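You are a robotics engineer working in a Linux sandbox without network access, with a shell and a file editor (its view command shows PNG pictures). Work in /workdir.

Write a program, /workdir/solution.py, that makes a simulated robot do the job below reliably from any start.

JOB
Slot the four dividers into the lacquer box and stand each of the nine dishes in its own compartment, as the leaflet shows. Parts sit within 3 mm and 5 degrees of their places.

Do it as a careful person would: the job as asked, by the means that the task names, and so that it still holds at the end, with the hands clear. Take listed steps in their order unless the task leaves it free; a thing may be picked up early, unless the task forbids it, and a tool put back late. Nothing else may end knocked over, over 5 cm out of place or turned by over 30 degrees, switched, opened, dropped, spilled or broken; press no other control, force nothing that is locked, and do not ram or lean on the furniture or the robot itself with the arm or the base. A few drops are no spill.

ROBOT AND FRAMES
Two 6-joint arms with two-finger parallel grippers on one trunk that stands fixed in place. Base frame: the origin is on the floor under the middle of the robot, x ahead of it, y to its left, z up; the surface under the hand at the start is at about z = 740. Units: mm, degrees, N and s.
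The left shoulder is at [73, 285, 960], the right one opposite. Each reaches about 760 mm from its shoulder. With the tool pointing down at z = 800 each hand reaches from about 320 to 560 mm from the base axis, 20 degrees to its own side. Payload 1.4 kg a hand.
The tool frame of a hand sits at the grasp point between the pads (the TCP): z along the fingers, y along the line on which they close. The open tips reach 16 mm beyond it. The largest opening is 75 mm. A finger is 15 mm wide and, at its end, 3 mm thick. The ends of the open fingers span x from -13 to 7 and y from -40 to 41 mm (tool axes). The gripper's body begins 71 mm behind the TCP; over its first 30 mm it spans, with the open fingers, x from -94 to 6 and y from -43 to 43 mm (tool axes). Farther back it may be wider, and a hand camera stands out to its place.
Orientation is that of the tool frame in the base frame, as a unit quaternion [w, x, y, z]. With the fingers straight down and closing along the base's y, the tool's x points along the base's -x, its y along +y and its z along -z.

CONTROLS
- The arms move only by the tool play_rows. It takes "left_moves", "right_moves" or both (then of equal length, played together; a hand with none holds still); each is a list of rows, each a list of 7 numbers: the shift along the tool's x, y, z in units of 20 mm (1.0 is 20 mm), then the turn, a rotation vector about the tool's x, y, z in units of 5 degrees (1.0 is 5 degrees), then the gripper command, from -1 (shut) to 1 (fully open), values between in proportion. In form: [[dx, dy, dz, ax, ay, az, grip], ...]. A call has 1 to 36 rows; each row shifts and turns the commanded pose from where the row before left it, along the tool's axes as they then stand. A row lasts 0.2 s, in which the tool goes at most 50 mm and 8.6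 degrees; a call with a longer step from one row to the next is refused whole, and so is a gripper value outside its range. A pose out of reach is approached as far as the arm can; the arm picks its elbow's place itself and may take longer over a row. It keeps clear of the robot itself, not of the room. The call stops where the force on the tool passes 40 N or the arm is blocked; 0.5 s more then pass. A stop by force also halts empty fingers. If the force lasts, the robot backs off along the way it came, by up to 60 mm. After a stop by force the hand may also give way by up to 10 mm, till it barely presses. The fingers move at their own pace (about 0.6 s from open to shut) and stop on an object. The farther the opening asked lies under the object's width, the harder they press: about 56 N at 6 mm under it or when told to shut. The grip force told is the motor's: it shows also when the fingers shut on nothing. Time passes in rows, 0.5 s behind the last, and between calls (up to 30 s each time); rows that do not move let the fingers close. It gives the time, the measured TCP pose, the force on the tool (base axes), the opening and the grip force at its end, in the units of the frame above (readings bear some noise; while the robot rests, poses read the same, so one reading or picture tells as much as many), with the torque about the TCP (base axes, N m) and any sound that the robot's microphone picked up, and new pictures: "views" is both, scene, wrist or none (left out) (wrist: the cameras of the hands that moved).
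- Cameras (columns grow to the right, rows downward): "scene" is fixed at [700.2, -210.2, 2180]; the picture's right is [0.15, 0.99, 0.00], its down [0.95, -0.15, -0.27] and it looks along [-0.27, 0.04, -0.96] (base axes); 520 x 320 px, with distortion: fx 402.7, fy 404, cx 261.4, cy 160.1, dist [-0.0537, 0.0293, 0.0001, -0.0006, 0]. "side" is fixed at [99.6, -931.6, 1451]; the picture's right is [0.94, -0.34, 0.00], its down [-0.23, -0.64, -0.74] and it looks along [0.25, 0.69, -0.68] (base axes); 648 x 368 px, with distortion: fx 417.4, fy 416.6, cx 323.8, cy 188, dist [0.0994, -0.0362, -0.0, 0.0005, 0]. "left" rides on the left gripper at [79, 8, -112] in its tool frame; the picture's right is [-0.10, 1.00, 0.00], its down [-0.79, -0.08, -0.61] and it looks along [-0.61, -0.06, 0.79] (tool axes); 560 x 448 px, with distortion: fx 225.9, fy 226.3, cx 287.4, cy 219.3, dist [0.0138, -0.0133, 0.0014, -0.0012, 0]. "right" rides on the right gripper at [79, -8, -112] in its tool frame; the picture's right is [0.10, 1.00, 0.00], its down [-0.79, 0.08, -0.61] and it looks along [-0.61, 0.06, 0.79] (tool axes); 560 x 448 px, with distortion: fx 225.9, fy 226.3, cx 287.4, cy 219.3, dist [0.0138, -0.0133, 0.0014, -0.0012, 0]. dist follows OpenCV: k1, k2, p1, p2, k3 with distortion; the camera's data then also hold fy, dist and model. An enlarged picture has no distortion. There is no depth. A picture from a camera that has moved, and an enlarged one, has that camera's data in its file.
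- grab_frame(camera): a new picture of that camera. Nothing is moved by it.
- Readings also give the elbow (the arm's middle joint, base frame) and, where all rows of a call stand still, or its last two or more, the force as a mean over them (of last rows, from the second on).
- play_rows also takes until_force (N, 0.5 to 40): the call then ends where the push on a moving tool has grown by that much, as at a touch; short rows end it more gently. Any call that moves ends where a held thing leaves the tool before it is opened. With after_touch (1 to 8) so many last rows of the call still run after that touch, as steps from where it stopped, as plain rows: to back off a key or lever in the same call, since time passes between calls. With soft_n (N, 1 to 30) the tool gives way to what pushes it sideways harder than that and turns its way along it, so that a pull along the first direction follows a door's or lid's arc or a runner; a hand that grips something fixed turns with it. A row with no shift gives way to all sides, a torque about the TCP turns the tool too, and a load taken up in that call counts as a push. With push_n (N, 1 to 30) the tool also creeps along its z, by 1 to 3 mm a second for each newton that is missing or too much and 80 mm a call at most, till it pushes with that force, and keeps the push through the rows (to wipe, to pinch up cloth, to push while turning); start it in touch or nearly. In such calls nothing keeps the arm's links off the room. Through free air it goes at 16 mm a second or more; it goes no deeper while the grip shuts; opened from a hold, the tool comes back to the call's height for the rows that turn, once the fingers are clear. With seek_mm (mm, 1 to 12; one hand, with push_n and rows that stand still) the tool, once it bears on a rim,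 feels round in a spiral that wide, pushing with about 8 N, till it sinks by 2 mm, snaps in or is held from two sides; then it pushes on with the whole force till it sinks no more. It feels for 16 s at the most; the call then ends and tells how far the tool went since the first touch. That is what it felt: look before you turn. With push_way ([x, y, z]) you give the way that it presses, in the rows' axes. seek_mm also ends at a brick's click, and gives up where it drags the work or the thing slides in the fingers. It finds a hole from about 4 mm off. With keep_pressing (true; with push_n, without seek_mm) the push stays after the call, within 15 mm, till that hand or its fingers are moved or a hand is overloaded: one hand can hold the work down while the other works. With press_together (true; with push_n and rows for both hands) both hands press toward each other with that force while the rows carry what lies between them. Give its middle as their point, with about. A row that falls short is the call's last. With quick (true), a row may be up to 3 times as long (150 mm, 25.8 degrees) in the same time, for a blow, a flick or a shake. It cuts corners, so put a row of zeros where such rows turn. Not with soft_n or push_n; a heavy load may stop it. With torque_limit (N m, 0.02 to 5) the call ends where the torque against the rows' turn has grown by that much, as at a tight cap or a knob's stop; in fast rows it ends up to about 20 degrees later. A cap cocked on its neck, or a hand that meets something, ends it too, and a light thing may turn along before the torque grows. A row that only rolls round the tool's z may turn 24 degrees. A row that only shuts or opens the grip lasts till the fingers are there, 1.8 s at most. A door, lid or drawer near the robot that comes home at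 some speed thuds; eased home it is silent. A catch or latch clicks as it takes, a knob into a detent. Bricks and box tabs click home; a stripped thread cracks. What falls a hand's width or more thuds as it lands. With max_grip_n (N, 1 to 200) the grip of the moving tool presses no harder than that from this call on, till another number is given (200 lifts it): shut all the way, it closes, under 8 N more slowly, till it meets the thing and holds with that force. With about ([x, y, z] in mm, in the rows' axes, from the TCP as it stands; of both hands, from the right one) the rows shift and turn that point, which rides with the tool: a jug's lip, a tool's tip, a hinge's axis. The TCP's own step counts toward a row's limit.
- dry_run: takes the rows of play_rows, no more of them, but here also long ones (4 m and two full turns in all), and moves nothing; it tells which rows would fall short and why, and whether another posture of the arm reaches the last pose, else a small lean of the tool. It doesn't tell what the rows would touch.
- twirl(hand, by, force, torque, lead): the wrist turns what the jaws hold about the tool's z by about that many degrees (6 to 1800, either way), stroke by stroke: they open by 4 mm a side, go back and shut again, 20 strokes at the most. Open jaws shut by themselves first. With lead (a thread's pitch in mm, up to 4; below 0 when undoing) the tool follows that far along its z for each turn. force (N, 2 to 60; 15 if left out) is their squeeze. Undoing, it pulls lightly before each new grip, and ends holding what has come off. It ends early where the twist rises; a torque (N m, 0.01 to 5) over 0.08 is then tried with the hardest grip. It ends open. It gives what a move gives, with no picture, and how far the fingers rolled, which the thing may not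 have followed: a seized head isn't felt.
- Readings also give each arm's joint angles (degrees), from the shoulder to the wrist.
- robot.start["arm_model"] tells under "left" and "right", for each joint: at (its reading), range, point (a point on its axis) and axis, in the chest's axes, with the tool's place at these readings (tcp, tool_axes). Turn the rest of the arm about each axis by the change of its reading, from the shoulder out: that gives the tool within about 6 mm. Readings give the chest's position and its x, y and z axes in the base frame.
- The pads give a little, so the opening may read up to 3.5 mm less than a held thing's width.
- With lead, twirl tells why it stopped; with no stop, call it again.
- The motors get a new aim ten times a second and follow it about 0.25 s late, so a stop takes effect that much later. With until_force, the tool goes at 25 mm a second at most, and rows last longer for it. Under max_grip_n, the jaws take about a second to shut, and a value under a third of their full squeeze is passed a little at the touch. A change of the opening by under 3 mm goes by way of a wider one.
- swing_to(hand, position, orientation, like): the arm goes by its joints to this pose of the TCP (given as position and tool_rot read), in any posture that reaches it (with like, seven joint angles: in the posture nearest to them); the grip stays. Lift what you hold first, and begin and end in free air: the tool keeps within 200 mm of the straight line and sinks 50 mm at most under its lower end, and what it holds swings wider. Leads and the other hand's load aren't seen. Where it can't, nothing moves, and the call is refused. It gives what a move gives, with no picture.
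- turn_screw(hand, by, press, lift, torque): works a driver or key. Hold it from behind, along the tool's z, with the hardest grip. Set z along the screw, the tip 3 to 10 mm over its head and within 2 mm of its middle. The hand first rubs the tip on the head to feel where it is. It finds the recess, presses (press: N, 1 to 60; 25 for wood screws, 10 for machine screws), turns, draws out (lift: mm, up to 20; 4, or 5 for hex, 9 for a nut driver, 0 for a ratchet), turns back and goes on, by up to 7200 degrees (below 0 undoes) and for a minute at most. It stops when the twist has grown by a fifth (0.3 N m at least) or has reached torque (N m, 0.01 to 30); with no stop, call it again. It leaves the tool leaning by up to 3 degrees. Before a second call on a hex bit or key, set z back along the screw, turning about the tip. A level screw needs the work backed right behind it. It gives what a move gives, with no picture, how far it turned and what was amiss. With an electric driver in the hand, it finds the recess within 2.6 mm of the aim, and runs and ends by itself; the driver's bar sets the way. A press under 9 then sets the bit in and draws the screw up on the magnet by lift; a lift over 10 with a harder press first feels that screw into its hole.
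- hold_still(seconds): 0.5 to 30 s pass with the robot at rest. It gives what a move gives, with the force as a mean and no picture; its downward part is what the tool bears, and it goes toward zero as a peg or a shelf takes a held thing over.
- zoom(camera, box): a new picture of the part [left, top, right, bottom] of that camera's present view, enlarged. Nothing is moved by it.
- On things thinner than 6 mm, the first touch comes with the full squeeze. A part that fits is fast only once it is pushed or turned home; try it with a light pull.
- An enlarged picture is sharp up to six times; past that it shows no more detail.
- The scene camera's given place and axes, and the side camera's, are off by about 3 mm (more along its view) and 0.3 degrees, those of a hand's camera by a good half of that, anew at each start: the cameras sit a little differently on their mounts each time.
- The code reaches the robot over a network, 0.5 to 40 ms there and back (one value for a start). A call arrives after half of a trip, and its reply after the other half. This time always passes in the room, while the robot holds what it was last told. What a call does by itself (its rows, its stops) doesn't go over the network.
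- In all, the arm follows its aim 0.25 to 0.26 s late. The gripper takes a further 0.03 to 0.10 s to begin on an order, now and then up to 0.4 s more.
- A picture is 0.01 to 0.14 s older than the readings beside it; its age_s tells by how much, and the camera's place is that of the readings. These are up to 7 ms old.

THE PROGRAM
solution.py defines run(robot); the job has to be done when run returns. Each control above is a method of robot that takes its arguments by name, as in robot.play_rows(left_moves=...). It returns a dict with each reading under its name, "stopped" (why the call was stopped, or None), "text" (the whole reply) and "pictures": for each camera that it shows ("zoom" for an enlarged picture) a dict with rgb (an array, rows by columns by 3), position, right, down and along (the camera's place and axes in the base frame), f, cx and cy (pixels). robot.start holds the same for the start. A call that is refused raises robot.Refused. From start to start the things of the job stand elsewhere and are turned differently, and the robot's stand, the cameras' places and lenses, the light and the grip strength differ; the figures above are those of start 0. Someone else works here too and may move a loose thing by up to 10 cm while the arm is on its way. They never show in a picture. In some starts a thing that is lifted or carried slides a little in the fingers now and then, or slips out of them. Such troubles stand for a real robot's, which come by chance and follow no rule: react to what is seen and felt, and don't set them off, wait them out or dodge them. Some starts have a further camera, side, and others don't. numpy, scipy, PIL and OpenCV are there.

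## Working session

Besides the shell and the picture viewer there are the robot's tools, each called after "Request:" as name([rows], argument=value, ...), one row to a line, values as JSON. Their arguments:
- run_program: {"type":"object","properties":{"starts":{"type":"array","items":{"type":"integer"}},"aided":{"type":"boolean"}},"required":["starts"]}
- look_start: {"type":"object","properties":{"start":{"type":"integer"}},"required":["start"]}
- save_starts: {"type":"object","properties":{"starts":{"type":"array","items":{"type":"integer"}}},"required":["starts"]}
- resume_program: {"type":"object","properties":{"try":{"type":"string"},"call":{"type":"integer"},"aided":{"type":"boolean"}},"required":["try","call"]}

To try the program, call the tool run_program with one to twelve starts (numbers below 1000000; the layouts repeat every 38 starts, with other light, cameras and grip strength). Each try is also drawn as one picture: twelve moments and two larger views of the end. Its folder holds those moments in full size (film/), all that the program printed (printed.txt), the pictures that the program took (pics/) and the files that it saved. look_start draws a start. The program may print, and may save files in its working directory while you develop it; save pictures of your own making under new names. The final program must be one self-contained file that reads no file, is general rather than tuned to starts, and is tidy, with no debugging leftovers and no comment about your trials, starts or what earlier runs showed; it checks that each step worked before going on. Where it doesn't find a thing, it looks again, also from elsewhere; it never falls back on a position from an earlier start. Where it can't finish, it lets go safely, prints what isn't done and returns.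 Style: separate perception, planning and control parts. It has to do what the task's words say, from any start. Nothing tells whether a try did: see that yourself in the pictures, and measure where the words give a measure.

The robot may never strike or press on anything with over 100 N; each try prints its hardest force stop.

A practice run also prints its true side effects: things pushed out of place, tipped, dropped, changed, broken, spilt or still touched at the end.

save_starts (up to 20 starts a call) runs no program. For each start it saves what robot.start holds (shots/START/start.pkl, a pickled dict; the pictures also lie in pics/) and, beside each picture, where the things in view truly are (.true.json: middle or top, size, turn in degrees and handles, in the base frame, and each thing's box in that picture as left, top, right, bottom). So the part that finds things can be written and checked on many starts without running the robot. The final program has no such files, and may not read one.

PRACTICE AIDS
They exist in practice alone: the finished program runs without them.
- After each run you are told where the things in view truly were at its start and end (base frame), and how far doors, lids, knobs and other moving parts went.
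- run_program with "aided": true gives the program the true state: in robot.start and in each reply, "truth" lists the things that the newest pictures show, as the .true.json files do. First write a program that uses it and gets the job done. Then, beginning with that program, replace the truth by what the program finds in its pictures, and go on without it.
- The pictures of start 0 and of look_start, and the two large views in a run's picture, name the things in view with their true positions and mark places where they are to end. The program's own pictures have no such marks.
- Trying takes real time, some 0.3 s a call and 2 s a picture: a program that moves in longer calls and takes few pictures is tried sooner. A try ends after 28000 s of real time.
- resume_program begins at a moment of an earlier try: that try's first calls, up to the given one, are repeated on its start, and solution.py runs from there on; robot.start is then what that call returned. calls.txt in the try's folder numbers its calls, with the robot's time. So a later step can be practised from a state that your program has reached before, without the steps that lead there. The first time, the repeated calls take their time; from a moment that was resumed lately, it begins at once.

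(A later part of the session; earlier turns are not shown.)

View /workdir/runs/061_start224/film.png

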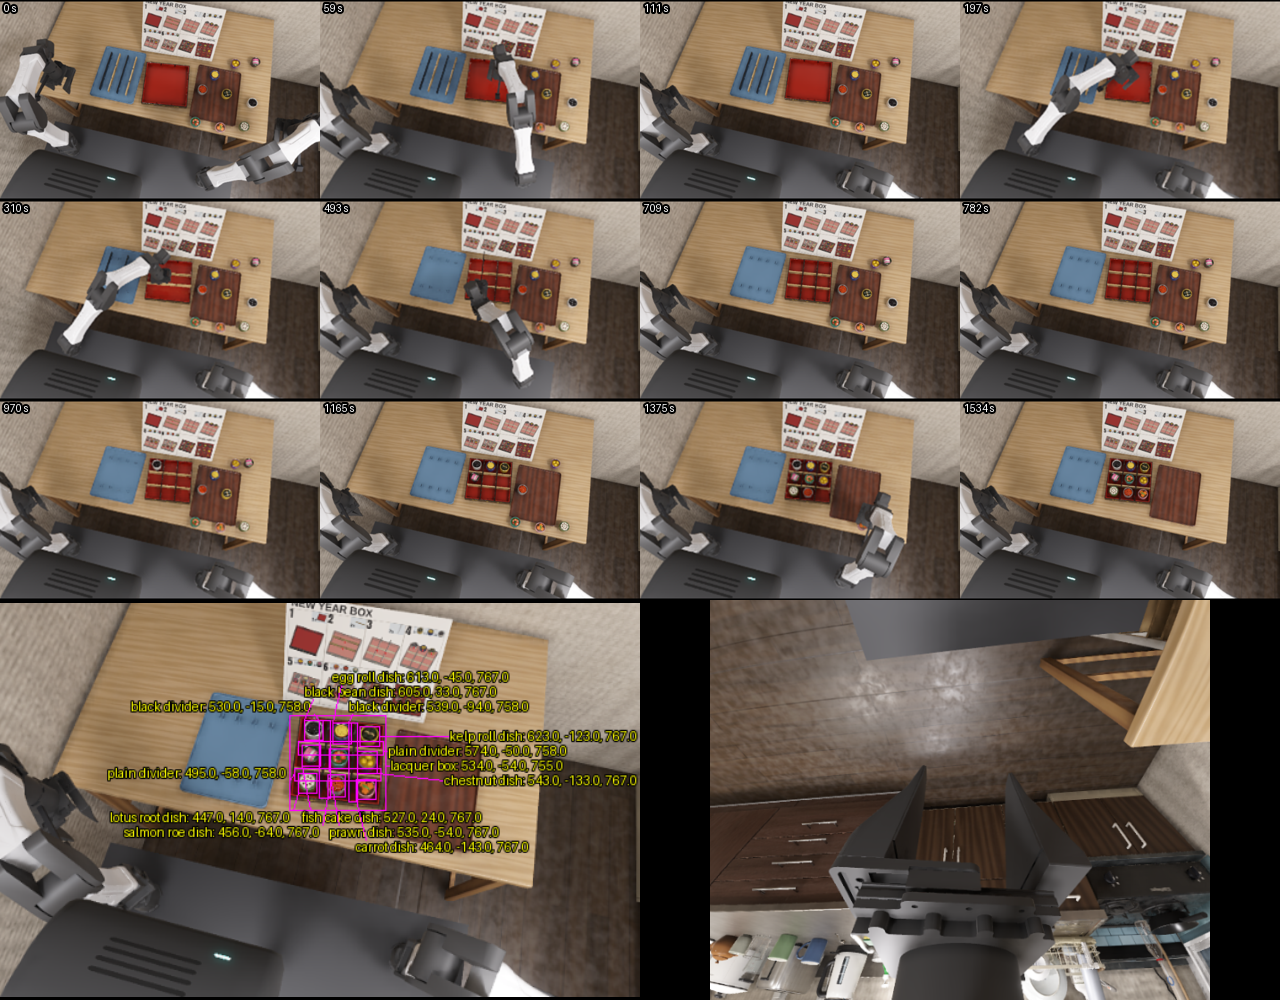

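Request:
run_program(starts=[225,226,227,228,229,230,231,232,233,234,235,237])

```text
start 225: the program ran to its end; ended at 902 s after 488 calls; force stops 0; side effects: none; picture: runs/062_start225/film.png
truly, at the start (base frame, mm): lacquer box middle [300.0, 1.0, 755.0], turned -92.0 degrees; plain divider middle [360.0, 310.0, 755.0], turned -1.0 degrees; black divider middle [361.0, 360.0, 755.0], turned -1.0 degrees; plain divider middle [359.0, 210.0, 755.0], turned -1.0 degrees; black divider middle [359.0, 260.0, 755.0], turned -1.0 degrees; black bean dish middle [456.0, -367.0, 764.0], turned -27.0 degrees; egg roll dish middle [491.0, 104.0, 760.0], turned 135.0 degrees; kelp roll dish middle [674.0, -316.0, 760.0], turned 162.0 degrees; fish cake dish middle [456.0, -456.0, 760.0], turned 175.0 degrees; prawn dish middle [265.0, -193.0, 764.0], turned 58.0 degrees; chestnut dish middle [451.0, -196.0, 764.0], turned -36.0 degrees; lotus root dish middle [367.0, -463.0, 760.0], turned 149.0 degrees; salmon roe dish middle [368.0, -344.0, 764.0], turned -124.0 degrees; carrot dish middle [245.0, -309.0, 764.0], turned -66.0 degrees; serving tray middle [365.0, -275.0, 746.0], turned -90.0 degrees; divider tray middle [360.0, 285.0, 746.0], turned -91.0 degrees
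truly, at the end (base frame, mm): lacquer box middle [300.0, 1.0, 755.0], turned -92.0 degrees; plain divider middle [339.0, 0.0, 758.0], turned -92.0 degrees; black divider middle [298.0, -38.0, 758.0], turned -2.0 degrees; plain divider middle [261.0, 3.0, 758.0], turned -92.0 degrees; black divider middle [302.0, 40.0, 758.0], turned -2.0 degrees; black bean dish middle [382.0, 78.0, 767.0], turned -168.0 degrees; egg roll dish middle [380.0, -2.0, 767.0], turned 85.0 degrees; kelp roll dish middle [375.0, -81.0, 767.0], turned -158.0 degrees; fish cake dish middle [304.0, 78.0, 767.0], turned -134.0 degrees; prawn dish middle [300.0, 1.0, 767.0], turned 138.0 degrees; chestnut dish middle [298.0, -78.0, 767.0], turned -31.0 degrees; lotus root dish middle [225.0, 84.0, 767.0], turned -101.0 degrees; salmon roe dish middle [220.0, 4.0, 767.0], turned -133.0 degrees; carrot dish middle [218.0, -74.0, 767.0], turned -126.0 degrees; divider tray middle [360.0, 285.0, 746.0], turned -91.0 degrees; serving tray middle [365.0, -275.0, 746.0], turned -90.0 degrees
Setback: the hand's camera does not show the chestnut dish where it was
All dividers and dishes are in their places.

start 226: the program ran to its end; ended at 787 s after 422 calls; force stops 0; side effects: none; picture: runs/062_start226/film.png
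truly, at the start (base frame, mm): lacquer box middle [405.0, -32.0, 755.0], turned 179.0 degrees; plain divider middle [465.0, 260.0, 755.0], turned 0.0 degrees; black divider middle [465.0, 310.0, 755.0], turned 0.0 degrees; plain divider middle [465.0, 160.0, 755.0], turned 0.0 degrees; black divider middle [465.0, 210.0, 755.0], turned 0.0 degrees; black bean dish middle [367.0, -506.0, 760.0], turned 60.0 degrees; egg roll dish middle [596.0, 47.0, 760.0], turned -29.0 degrees; kelp roll dish middle [668.0, -443.0, 760.0], turned -31.0 degrees; fish cake dish middle [751.0, -324.0, 760.0], turned 3.0 degrees; prawn dish middle [492.0, -326.0, 764.0], turned -169.0 degrees; chestnut dish middle [565.0, -325.0, 764.0], turned 95.0 degrees; lotus root dish middle [280.0, -413.0, 762.0], turned 122.0 degrees; salmon roe dish middle [489.0, -247.0, 764.0], turned 90.0 degrees; carrot dish middle [379.0, -356.0, 764.0], turned 116.0 degrees; serving tray middle [465.0, -325.0, 746.0], turned -90.0 degrees; divider tray middle [465.0, 235.0, 746.0], turned -90.0 degrees
truly, at the end (base frame, mm): lacquer box middle [405.0, -32.0, 755.0], turned 179.0 degrees; plain divider middle [444.0, -33.0, 758.0], turned -91.0 degrees; black divider middle [404.0, -71.0, 758.0], turned -1.0 degrees; plain divider middle [365.0, -31.0, 758.0], turned -91.0 degrees; black divider middle [405.0, 7.0, 758.0], turned -1.0 degrees; black bean dish middle [487.0, 45.0, 767.0], turned 139.0 degrees; egg roll dish middle [485.0, -34.0, 767.0], turned -49.0 degrees; kelp roll dish middle [481.0, -114.0, 767.0], turned 18.0 degrees; fish cake dish middle [408.0, 48.0, 767.0], turned 41.0 degrees; prawn dish middle [405.0, -32.0, 767.0], turned -129.0 degrees; chestnut dish middle [403.0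, -111.0, 767.0], turned 134.0 degrees; lotus root dish middle [326.0, 48.0, 767.0], turned -138.0 degrees; salmon roe dish middle [326.0, -31.0, 767.0], turned 130.0 degrees; carrot dish middle [324.0, -110.0, 767.0], turned 174.0 degrees; divider tray middle [465.0, 235.0, 746.0], turned -90.0 degrees
All dividers and dishes are in their places.

start 227: the program ran to its end; ended at 743 s after 390 calls; force stops 0; side effects: none; picture: runs/062_start227/film.png
truly, at the start (base frame, mm): lacquer box middle [412.0, -1.0, 755.0], turned -89.0 degrees; plain divider middle [462.0, 313.0, 755.0], turned -3.0 degrees; black divider middle [464.0, 363.0, 755.0], turned -3.0 degrees; plain divider middle [457.0, 214.0, 755.0], turned -3.0 degrees; black divider middle [459.0, 264.0, 755.0], turned -3.0 degrees; black bean dish middle [343.0, -356.0, 764.0], turned -75.0 degrees; egg roll dish middle [555.0, -246.0, 764.0], turned -42.0 degrees; kelp roll dish middle [365.0, -275.0, 764.0], turned -16.0 degrees; fish cake dish middle [596.0, -354.0, 764.0], turned 49.0 degrees; prawn dish middle [365.0, -193.0, 764.0], turned 58.0 degrees; chestnut dish middle [457.0, -200.0, 764.0], turned -129.0 degrees; lotus root dish middle [480.0, -466.0, 760.0], turned 149.0 degrees; salmon roe dish middle [697.0, -255.0, 760.0], turned 63.0 degrees; carrot dish middle [380.0, -466.0, 760.0], turned 93.0 degrees; serving tray middle [465.0, -275.0, 746.0], turned -90.0 degrees; divider tray middle [460.0, 289.0, 746.0], turned -93.0 degrees
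truly, at the end (base frame, mm): lacquer box middle [412.0, -1.0, 755.0], turned -89.0 degrees; plain divider middle [451.0, -1.0, 758.0], turned -89.0 degrees; black divider middle [410.0, 38.0, 758.0], turned 1.0 degrees; plain divider middle [372.0, -2.0, 758.0], turned -89.0 degrees; black divider middle [412.0, -41.0, 758.0], turned 1.0 degrees; black bean dish middle [489.0, 78.0, 767.0], turned -54.0 degrees; egg roll dish middle [490.0, -1.0, 767.0], turned -2.0 degrees; kelp roll dish middle [493.0, -79.0, 767.0], turned 34.0 degrees; fish cake dish middle [410.0, 77.0, 767.0], turned 109.0 degrees; prawn dish middle [411.0, -2.0, 767.0], turned 87.0 degrees; chestnut dish middle [413.0, -80.0, 767.0], turned -88.0 degrees; lotus root dish middle [332.0, 75.0, 767.0], turned -141.0 degrees; salmon roe dish middle [333.0, -2.0, 767.0], turned 92.0 degrees; carrot dish middle [334.0, -83.0, 767.0], turned 173.0 degrees; divider tray middle [461.0, 290.0, 746.0], turned -93.0 degrees
All dividers and dishes are in their places.

start 228: the program ran to its end; ended at 732 s after 399 calls; force stops 0; side effects: none; picture: runs/062_start228/film.png
truly, at the start (base frame, mm): lacquer box middle [368.0, -85.0, 755.0], turned -87.0 degrees; plain divider middle [405.0, 218.0, 755.0], turned 3.0 degrees; black divider middle [402.0, 267.0, 755.0], turned 3.0 degrees; plain divider middle [410.0, 118.0, 755.0], turned 3.0 degrees; black divider middle [407.0, 168.0, 755.0], turned 3.0 degrees; black bean dish middle [461.0, -459.0, 764.0], turned 179.0 degrees; egg roll dish middle [547.0, -387.0, 764.0], turned 151.0 degrees; kelp roll dish middle [230.0, -384.0, 762.0], turned 112.0 degrees; fish cake dish middle [550.0, -141.0, 760.0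], turned -166.0 degrees; prawn dish middle [315.0, -293.0, 764.0], turned 58.0 degrees; chestnut dish middle [320.0, -578.0, 760.0], turned -109.0 degrees; lotus root dish middle [334.0, -401.0, 764.0], turned 23.0 degrees; salmon roe dish middle [536.0, -471.0, 764.0], turned 57.0 degrees; carrot dish middle [429.0, -387.0, 764.0], turned -113.0 degrees; serving tray middle [415.0, -375.0, 746.0], turned -90.0 degrees; divider tray middle [406.0, 193.0, 746.0], turned -87.0 degrees
truly, at the end (base frame, mm): lacquer box middle [368.0, -85.0, 755.0], turned -87.0 degrees; plain divider middle [407.0, -83.0, 758.0], turned -87.0 degrees; black divider middle [370.0, -125.0, 758.0], turned 3.0 degrees; plain divider middle [329.0, -87.0, 758.0], turned -87.0 degrees; black divider middle [366.0, -46.0, 758.0], turned 3.0 degrees; black bean dish middle [444.0, -4.0, 767.0], turned -101.0 degrees; egg roll dish middle [446.0, -82.0, 767.0], turned -150.0 degrees; kelp roll dish middle [450.0, -162.0, 767.0], turned 25.0 degrees; fish cake dish middle [365.0, -6.0, 767.0], turned -127.0 degrees; prawn dish middle [369.0, -85.0, 767.0], turned 119.0 degrees; chestnut dish middle [373.0, -165.0, 767.0], turned -9.0 degrees; lotus root dish middle [287.0, -11.0, 767.0], turned 103.0 degrees; salmon roe dish middle [288.0, -88.0, 767.0], turned 127.0 degrees; carrot dish middle [293.0, -169.0, 767.0], turned -42.0 degrees; divider tray middle [406.0, 193.0, 746.0], turned -87.0 degrees
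All dividers and dishes are in their places.

start 229: the program ran to its end; ended at 746 s after 386 calls; force stops 0; side effects: none; picture: runs/062_start229/film.png
truly, at the start (base frame, mm): lacquer box middle [370.0, -55.0, 755.0], turned -91.0 degrees; plain divider middle [397.0, 266.0, 755.0], turned 0.0 degrees; black divider middle [398.0, 316.0, 755.0], turned 0.0 degrees; plain divider middle [397.0, 166.0, 755.0], turned 0.0 degrees; black divider middle [397.0, 216.0, 755.0], turned 0.0 degrees; black bean dish middle [415.0, -407.0, 764.0], turned -90.0 degrees; egg roll dish middle [230.0, -235.0, 762.0], turned 172.0 degrees; kelp roll dish middle [457.0, -228.0, 764.0], turned 99.0 degrees; fish cake dish middle [563.0, -546.0, 760.0], turned 111.0 degrees; prawn dish middle [556.0, -117.0, 760.0], turned -99.0 degrees; chestnut dish middle [545.0, -296.0, 764.0], turned -169.0 degrees; lotus root dish middle [323.0, -346.0, 764.0], turned 138.0 degrees; salmon roe dish middle [712.0, -446.0, 760.0], turned 60.0 degrees; carrot dish middle [436.0, -330.0, 764.0], turned -45.0 degrees; serving tray middle [415.0, -325.0, 746.0], turned -90.0 degrees; divider tray middle [397.0, 241.0, 746.0], turned -90.0 degrees
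truly, at the end (base frame, mm): lacquer box middle [370.0, -55.0, 755.0], turned -91.0 degrees; plain divider middle [330.0, -55.0, 758.0], turned -91.0 degrees; black divider middle [369.0, -95.0, 758.0], turned -1.0 degrees; plain divider middle [409.0, -56.0, 758.0], turned -91.0 degrees; black divider middle [370.0, -16.0, 758.0], turned -1.0 degrees; black bean dish middle [449.0, 22.0, 767.0], turned -40.0 degrees; egg roll dish middle [448.0, -57.0, 767.0], turned -159.0 degrees; kelp roll dish middle [448.0, -135.0, 767.0], turned -172.0 degrees; fish cake dish middle [372.0, 25.0, 767.0], turned -180.0 degrees; prawn dish middle [369.0, -56.0, 767.0], turned -71.0 degrees; chestnut dish middle [369.0, -134.0, 767.0], turned -130.0 degrees; lotus root dish middle [292.0, 24.0, 767.0], turned -171.0 degrees; salmon roe dish middle [291.0, -54.0, 767.0], turned 111.0 degrees; carrot dish middle [289.0, -134.0, 767.0], turned 6.0 degrees; divider tray middle [397.0, 242.0, 746.0], turned -90.0 degrees
All dividers and dishes are in their places.

start 230: the program ran to its end; ended at 861 s after 473 calls; force stops 0; side effects: none; picture: runs/062_start230/film.png
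truly, at the start (base frame, mm): lacquer box middle [490.0, 6.0, 755.0], turned -5.0 degrees; plain divider middle [465.0, 310.0, 755.0], turned 0.0 degrees; black divider middle [465.0, 360.0, 755.0], turned 0.0 degrees; plain divider middle [465.0, 210.0, 755.0], turned 0.0 degrees; black divider middle [465.0, 260.0, 755.0], turned 0.0 degrees; black bean dish middle [465.0, -357.0, 764.0], turned -90.0 degrees; egg roll dish middle [459.0, -482.0, 760.0], turned 154.0 degrees; kelp roll dish middle [626.0, -489.0, 760.0], turned 87.0 degrees; fish cake dish middle [564.0, -281.0, 764.0], turned 65.0 degrees; prawn dish middle [344.0, -209.0, 764.0], turned 100.0 degrees; chestnut dish middle [730.0, -267.0, 760.0], turned -130.0 degrees; lotus root dish middle [686.0, -372.0, 760.0], turned 40.0 degrees; salmon roe dish middle [455.0, -178.0, 764.0], turned -27.0 degrees; carrot dish middle [539.0, -178.0, 764.0], turned 86.0 degrees; serving tray middle [465.0, -275.0, 746.0], turned -90.0 degrees; divider tray middle [465.0, 285.0, 746.0], turned -90.0 degrees
truly, at the end (base frame, mm): lacquer box middle [490.0, 6.0, 755.0], turned -5.0 degrees; plain divider middle [530.0, 2.0, 758.0], turned -95.0 degrees; black divider middle [494.0, 45.0, 758.0], turned -5.0 degrees; plain divider middle [451.0, 10.0, 758.0], turned -95.0 degrees; black divider middle [486.0, -34.0, 758.0], turned -5.0 degrees; black bean dish middle [577.0, 78.0, 767.0], turned -40.0 degrees; egg roll dish middle [570.0, -1.0, 767.0], turned -136.0 degrees; kelp roll dish middle [561.0, -80.0, 767.0], turned 149.0 degrees; fish cake dish middle [498.0, 85.0, 767.0], turned 105.0 degrees; prawn dish middle [491.0, 6.0, 767.0], turned 160.0 degrees; chestnut dish middle [482.0, -74.0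, 767.0], turned -100.0 degrees; lotus root dish middle [420.0, 91.0, 767.0], turned 89.0 degrees; salmon roe dish middle [412.0, 13.0, 767.0], turned 13.0 degrees; carrot dish middle [404.0, -66.0, 767.0], turned 125.0 degrees; divider tray middle [465.0, 285.0, 746.0], turned -90.0 degrees
All dividers and dishes are in their places.

start 231: the program ran to its end; ended at 1039 s after 562 calls; force stops 0; side effects: none; picture: runs/062_start231/film.png
truly, at the start (base frame, mm): lacquer box middle [415.0, 1.0, 755.0], turned -87.0 degrees; plain divider middle [465.0, 310.0, 755.0], turned 0.0 degrees; black divider middle [465.0, 360.0, 755.0], turned 0.0 degrees; plain divider middle [465.0, 210.0, 755.0], turned 0.0 degrees; black divider middle [465.0, 260.0, 755.0], turned 0.0 degrees; black bean dish middle [563.0, -436.0, 760.0], turned 100.0 degrees; egg roll dish middle [732.0, -266.0, 760.0], turned -129.0 degrees; kelp roll dish middle [348.0, -274.0, 764.0], turned -16.0 degrees; fish cake dish middle [553.0, -290.0, 764.0], turned -40.0 degrees; prawn dish middle [348.0, -192.0, 764.0], turned 58.0 degrees; chestnut dish middle [476.0, -448.0, 760.0], turned 53.0 degrees; lotus root dish middle [463.0, -248.0, 764.0], turned -166.0 degrees; salmon roe dish middle [595.0, -40.0, 760.0], turned 117.0 degrees; carrot dish middle [363.0, -480.0, 760.0], turned 106.0 degrees; serving tray middle [448.0, -274.0, 746.0], turned -90.0 degrees; divider tray middle [465.0, 285.0, 746.0], turned -90.0 degrees
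truly, at the end (base frame, mm): lacquer box middle [393.0, 22.0, 755.0], turned -88.0 degrees; plain divider middle [353.0, 20.0, 758.0], turned -88.0 degrees; black divider middle [394.0, -18.0, 758.0], turned 2.0 degrees; plain divider middle [432.0, 24.0, 758.0], turned -88.0 degrees; black divider middle [392.0, 61.0, 758.0], turned 2.0 degrees; black bean dish middle [468.0, 105.0, 767.0], turned 158.0 degrees; egg roll dish middle [472.0, 25.0, 767.0], turned -99.0 degrees; kelp roll dish middle [475.0, -55.0, 767.0], turned 51.0 degrees; fish cake dish middle [390.0, 100.0, 767.0], turned 11.0 degrees; prawn dish middle [393.0, 21.0, 767.0], turned 87.0 degrees; chestnut dish middle [396.0, -58.0, 767.0], turned 125.0 degrees; lotus root dish middle [310.0, 96.0, 767.0], turned -123.0 degrees; salmon roe dish middle [313.0, 18.0, 767.0], turned -149.0 degrees; carrot dish middle [318.0, -60.0, 767.0], turned -175.0 degrees; divider tray middle [465.0, 285.0, 746.0], turned -90.0 degrees
Setback: the box has moved
Setback: the right arm was stopped: stopped in row 18 (right hand): the held thing left the tool; the commanded pose is now the measured one
Setback: the right arm was stopped: stopped in row 10 (right hand): the held thing left the tool; the commanded pose is now the measured one
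All dividers and dishes are in their places.

start 232: the program ran to its end; ended at 684 s after 365 calls; force stops 0; side effects: none; picture: runs/062_start232/film.png
truly, at the start (base frame, mm): lacquer box middle [315.0, -43.0, 755.0], turned -95.0 degrees; plain divider middle [365.0, 260.0, 755.0], turned 0.0 degrees; black divider middle [365.0, 310.0, 755.0], turned 0.0 degrees; plain divider middle [365.0, 160.0, 755.0], turned 0.0 degrees; black divider middle [365.0, 210.0, 755.0], turned 0.0 degrees; black bean dish middle [365.0, -407.0, 764.0], turned -90.0 degrees; egg roll dish middle [483.0, -358.0, 764.0], turned 23.0 degrees; kelp roll dish middle [229.0, -547.0, 760.0], turned 80.0 degrees; fish cake dish middle [354.0, -339.0, 764.0], turned 6.0 degrees; prawn dish middle [265.0, -243.0, 764.0], turned 58.0 degrees; chestnut dish middle [544.0, -541.0, 760.0], turned 93.0 degrees; lotus root dish middle [265.0, -407.0, 764.0], turned 132.0 degrees; salmon roe dish middle [399.0, -239.0, 764.0], turned 35.0 degrees; carrot dish middle [432.0, -545.0, 760.0], turned -23.0 degrees; serving tray middle [365.0, -325.0, 746.0], turned -90.0 degrees; divider tray middle [365.0, 235.0, 746.0], turned -90.0 degrees
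truly, at the end (base frame, mm): lacquer box middle [315.0, -43.0, 755.0], turned -95.0 degrees; plain divider middle [355.0, -46.0, 758.0], turned -95.0 degrees; black divider middle [312.0, -82.0, 758.0], turned -5.0 degrees; plain divider middle [277.0, -39.0, 758.0], turned -95.0 degrees; black divider middle [320.0, -3.0, 758.0], turned -5.0 degrees; black bean dish middle [402.0, 28.0, 767.0], turned 0.0 degrees; egg roll dish middle [395.0, -51.0, 767.0], turned 83.0 degrees; kelp roll dish middle [386.0, -128.0, 767.0], turned -160.0 degrees; fish cake dish middle [322.0, 34.0, 767.0], turned 65.0 degrees; prawn dish middle [315.0, -44.0, 767.0], turned 48.0 degrees; chestnut dish middle [309.0, -122.0, 767.0], turned 162.0 degrees; lotus root dish middle [244.0, 42.0, 767.0], turned -98.0 degrees; salmon roe dish middle [236.0, -35.0, 767.0], turned 175.0 degrees; carrot dish middle [229.0, -115.0, 767.0], turned -13.0 degrees; divider tray middle [365.0, 235.0, 746.0], turned -90.0 degrees; serving tray middle [365.0, -325.0, 746.0], turned -90.0 degrees
All dividers and dishes are in their places.

start 233: the program ran to its end; ended at 850 s after 467 calls; force stops 0; side effects: none; picture: runs/062_start233/film.png
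truly, at the start (base frame, mm): lacquer box middle [388.0, -90.0, 755.0], turned -88.0 degrees; plain divider middle [405.0, 219.0, 755.0], turned 3.0 degrees; black divider middle [402.0, 269.0, 755.0], turned 3.0 degrees; plain divider middle [411.0, 119.0, 755.0], turned 3.0 degrees; black divider middle [408.0, 169.0, 755.0], turned 3.0 degrees; black bean dish middle [414.0, -574.0, 760.0], turned 74.0 degrees; egg roll dish middle [494.0, -367.0, 764.0], turned -148.0 degrees; kelp roll dish middle [315.0, -375.0, 764.0], turned -16.0 degrees; fish cake dish middle [515.0, -457.0, 764.0], turned 21.0 degrees; prawn dish middle [379.0, -290.0, 764.0], turned 0.0 degrees; chestnut dish middle [578.0, -567.0, 760.0], turned 74.0 degrees; lotus root dish middle [315.0, -457.0, 764.0], turned 132.0 degrees; salmon roe dish middle [405.0, -450.0, 764.0], turned 145.0 degrees; carrot dish middle [660.0, -463.0, 760.0], turned 20.0 degrees; divider tray middle [407.0, 194.0, 746.0], turned -87.0 degrees; serving tray middle [415.0, -375.0, 746.0], turned -90.0 degrees
truly, at the end (base frame, mm): lacquer box middle [388.0, -90.0, 755.0], turned -88.0 degrees; plain divider middle [427.0, -89.0, 758.0], turned -88.0 degrees; black divider middle [386.0, -51.0, 758.0], turned 2.0 degrees; plain divider middle [348.0, -92.0, 758.0], turned -88.0 degrees; black divider middle [389.0, -130.0, 758.0], turned 2.0 degrees; black bean dish middle [462.0, -8.0, 767.0], turned -86.0 degrees; egg roll dish middle [467.0, -86.0, 767.0], turned -87.0 degrees; kelp roll dish middle [470.0, -166.0, 767.0], turned 24.0 degrees; fish cake dish middle [385.0, -12.0, 767.0], turned 100.0 degrees; prawn dish middle [387.0, -91.0, 767.0], turned 62.0 degrees; chestnut dish middle [392.0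, -170.0, 767.0], turned 154.0 degrees; lotus root dish middle [307.0, -15.0, 767.0], turned -148.0 degrees; salmon roe dish middle [309.0, -94.0, 767.0], turned -134.0 degrees; carrot dish middle [311.0, -173.0, 767.0], turned -3.0 degrees; divider tray middle [407.0, 194.0, 746.0], turned -87.0 degrees
All dividers and dishes are in their places.

start 234: the program ran to its end; ended at 1115 s after 600 calls; force stops 0; side effects: none; picture: runs/062_start234/film.png
truly, at the start (base frame, mm): lacquer box middle [415.0, -40.0, 755.0], turned -94.0 degrees; plain divider middle [465.0, 268.0, 755.0], turned 2.0 degrees; black divider middle [463.0, 318.0, 755.0], turned 2.0 degrees; plain divider middle [469.0, 168.0, 755.0], turned 2.0 degrees; black divider middle [467.0, 218.0, 755.0], turned 2.0 degrees; black bean dish middle [370.0, -228.0, 764.0], turned -57.0 degrees; egg roll dish middle [522.0, -230.0, 764.0], turned 175.0 degrees; kelp roll dish middle [466.0, -554.0, 760.0], turned -168.0 degrees; fish cake dish middle [390.0, -520.0, 760.0], turned -80.0 degrees; prawn dish middle [562.0, -348.0, 764.0], turned 174.0 degrees; chestnut dish middle [448.0, -333.0, 764.0], turned -20.0 degrees; lotus root dish middle [661.0, -533.0, 760.0], turned 26.0 degrees; salmon roe dish middle [366.0, -332.0, 764.0], turned 49.0 degrees; carrot dish middle [779.0, -320.0, 760.0], turned -56.0 degrees; serving tray middle [465.0, -325.0, 746.0], turned -90.0 degrees; divider tray middle [466.0, 243.0, 746.0], turned -88.0 degrees
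truly, at the end (base frame, mm): lacquer box middle [415.0, -40.0, 755.0], turned -94.0 degrees; plain divider middle [454.0, -43.0, 758.0], turned -94.0 degrees; black divider middle [412.0, -80.0, 758.0], turned -5.0 degrees; plain divider middle [375.0, -37.0, 758.0], turned -94.0 degrees; black divider middle [418.0, 0.0, 758.0], turned -4.0 degrees; black bean dish middle [499.0, 33.0, 767.0], turned -56.0 degrees; egg roll dish middle [494.0, -45.0, 767.0], turned -151.0 degrees; kelp roll dish middle [487.0, -124.0, 767.0], turned -98.0 degrees; fish cake dish middle [422.0, 38.0, 767.0], turned -11.0 degrees; prawn dish middle [416.0, -40.0, 767.0], turned -137.0 degrees; chestnut dish middle [409.0, -119.0, 767.0], turned 19.0 degrees; lotus root dish middle [342.0, 44.0, 767.0], turned 85.0 degrees; salmon roe dish middle [336.0, -33.0, 767.0], turned -41.0 degrees; carrot dish middle [330.0, -114.0, 767.0], turned -19.0 degrees; divider tray middle [466.0, 242.0, 746.0], turned -88.0 degrees
truly, parts that move: gift box front wall turns from 90 (shut) to 0 (open) degrees: 0 at the start, 0 to 0 on the way, 0 at the end; gift box right front ear turns from 90 (shut) to 0 (open) degrees: -0 at the start, -0 to -0 on the way, -0 at the end
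Setback: the fingers do not get far enough round the carrot dish
Setback: the right arm was stopped: stopped in row 13 (right hand): the held thing left the tool; the commanded pose is now the measured one
Setback: the right arm was stopped: stopped in row 14 (right hand): the held thing left the tool; the commanded pose is now the measured one
All dividers and dishes are in their places.

start 235: the program ran to its end; ended at 872 s after 473 calls; force stops 0; side effects: none; picture: runs/062_start235/film.png
truly, at the start (base frame, mm): lacquer box middle [416.0, 3.0, 755.0], turned -88.0 degrees; plain divider middle [454.0, 321.0, 755.0], turned 0.0 degrees; black divider middle [454.0, 371.0, 755.0], turned 0.0 degrees; plain divider middle [455.0, 221.0, 755.0], turned 0.0 degrees; black divider middle [454.0, 271.0, 755.0], turned 0.0 degrees; black bean dish middle [452.0, -322.0, 764.0], turned 3.0 degrees; egg roll dish middle [787.0, -362.0, 760.0], turned -42.0 degrees; kelp roll dish middle [391.0, -210.0, 764.0], turned 16.0 degrees; fish cake dish middle [551.0, -350.0, 764.0], turned 88.0 degrees; prawn dish middle [593.0, -108.0, 760.0], turned -22.0 degrees; chestnut dish middle [565.0, -275.0, 764.0], turned 95.0 degrees; lotus root dish middle [374.0, -306.0, 764.0], turned -126.0 degrees; salmon roe dish middle [460.0, -473.0, 760.0], turned 70.0 degrees; carrot dish middle [329.0, -463.0, 760.0], turned 112.0 degrees; serving tray middle [465.0, -275.0, 746.0], turned -90.0 degrees; divider tray middle [454.0, 296.0, 746.0], turned -90.0 degrees
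truly, at the end (base frame, mm): lacquer box middle [416.0, 3.0, 755.0], turned -88.0 degrees; plain divider middle [456.0, 4.0, 758.0], turned -88.0 degrees; black divider middle [415.0, 42.0, 758.0], turned 2.0 degrees; plain divider middle [377.0, 1.0, 758.0], turned -88.0 degrees; black divider middle [417.0, -37.0, 758.0], turned 2.0 degrees; black bean dish middle [493.0, 85.0, 767.0], turned 58.0 degrees; egg roll dish middle [496.0, 6.0, 767.0], turned 9.0 degrees; kelp roll dish middle [498.0, -74.0, 767.0], turned 45.0 degrees; fish cake dish middle [414.0, 83.0, 767.0], turned 148.0 degrees; prawn dish middle [416.0, 2.0, 767.0], turned 8.0 degrees; chestnut dish middle [419.0, -76.0, 767.0], turned 146.0 degrees; lotus root dish middle [334.0, 77.0, 767.0], turned -76.0 degrees; salmon roe dish middle [337.0, -1.0, 767.0], turned 149.0 degrees; carrot dish middle [340.0, -80.0, 767.0], turned -168.0 degrees; divider tray middle [454.0, 296.0, 746.0], turned -90.0 degrees
All dividers and dishes are in their places.

start 237: the program ran to its end; ended at 1080 s after 525 calls; force stops 0; side effects: none; picture: runs/062_start237/film.png
truly, at the start (base frame, mm): lacquer box middle [420.0, -95.0, 755.0], turned -90.0 degrees; plain divider middle [468.0, 215.0, 755.0], turned -3.0 degrees; black divider middle [471.0, 264.0, 755.0], turned -3.0 degrees; plain divider middle [463.0, 115.0, 755.0], turned -3.0 degrees; black divider middle [466.0, 165.0, 755.0], turned -3.0 degrees; black bean dish middle [384.0, -456.0, 764.0], turned -151.0 degrees; egg roll dish middle [554.0, -432.0, 764.0], turned -46.0 degrees; kelp roll dish middle [755.0, -364.0, 760.0], turned 178.0 degrees; fish cake dish middle [432.0, -586.0, 760.0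], turned 39.0 degrees; prawn dish middle [339.0, -366.0, 764.0], turned -129.0 degrees; chestnut dish middle [445.0, -378.0, 764.0], turned 74.0 degrees; lotus root dish middle [572.0, -551.0, 760.0], turned 117.0 degrees; salmon roe dish middle [340.0, -286.0, 764.0], turned -106.0 degrees; carrot dish middle [602.0, -203.0, 760.0], turned 9.0 degrees; serving tray middle [465.0, -375.0, 746.0], turned -90.0 degrees; divider tray middle [467.0, 190.0, 746.0], turned -93.0 degrees
truly, at the end (base frame, mm): lacquer box middle [420.0, -95.0, 755.0], turned -90.0 degrees; plain divider middle [459.0, -95.0, 758.0], turned -90.0 degrees; black divider middle [420.0, -134.0, 758.0], turned 0.0 degrees; plain divider middle [380.0, -95.0, 758.0], turned -90.0 degrees; black divider middle [419.0, -55.0, 758.0], turned 0.0 degrees; black bean dish middle [500.0, -15.0, 767.0], turned -80.0 degrees; egg roll dish middle [498.0, -97.0, 767.0], turned 14.0 degrees; kelp roll dish middle [843.0, -383.0, 760.0], turned 176.0 degrees; fish cake dish middle [420.0, -16.0, 767.0], turned 129.0 degrees; prawn dish middle [419.0, -95.0, 767.0], turned -49.0 degrees; chestnut dish middle [419.0, -173.0, 767.0], turned 53.0 degrees; lotus root dish middle [340.0, -17.0, 767.0], turned -163.0 degrees; salmon roe dish middle [341.0, -96.0, 767.0], turned -56.0 degrees; carrot dish middle [341.0, -174.0, 767.0], turned 40.0 degrees
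Setback: the hand's camera does not show the kelp roll dish where it was
Setback: no dish is to be seen within reach
Setback: no dish is to be seen within reach
Setback: no dish is to be seen within reach
Setback: no dish is to be seen within reach
Setback: no dish is to be seen within reach
Setback: no dish is to be seen within reach
Not in place: kelp roll dish
```

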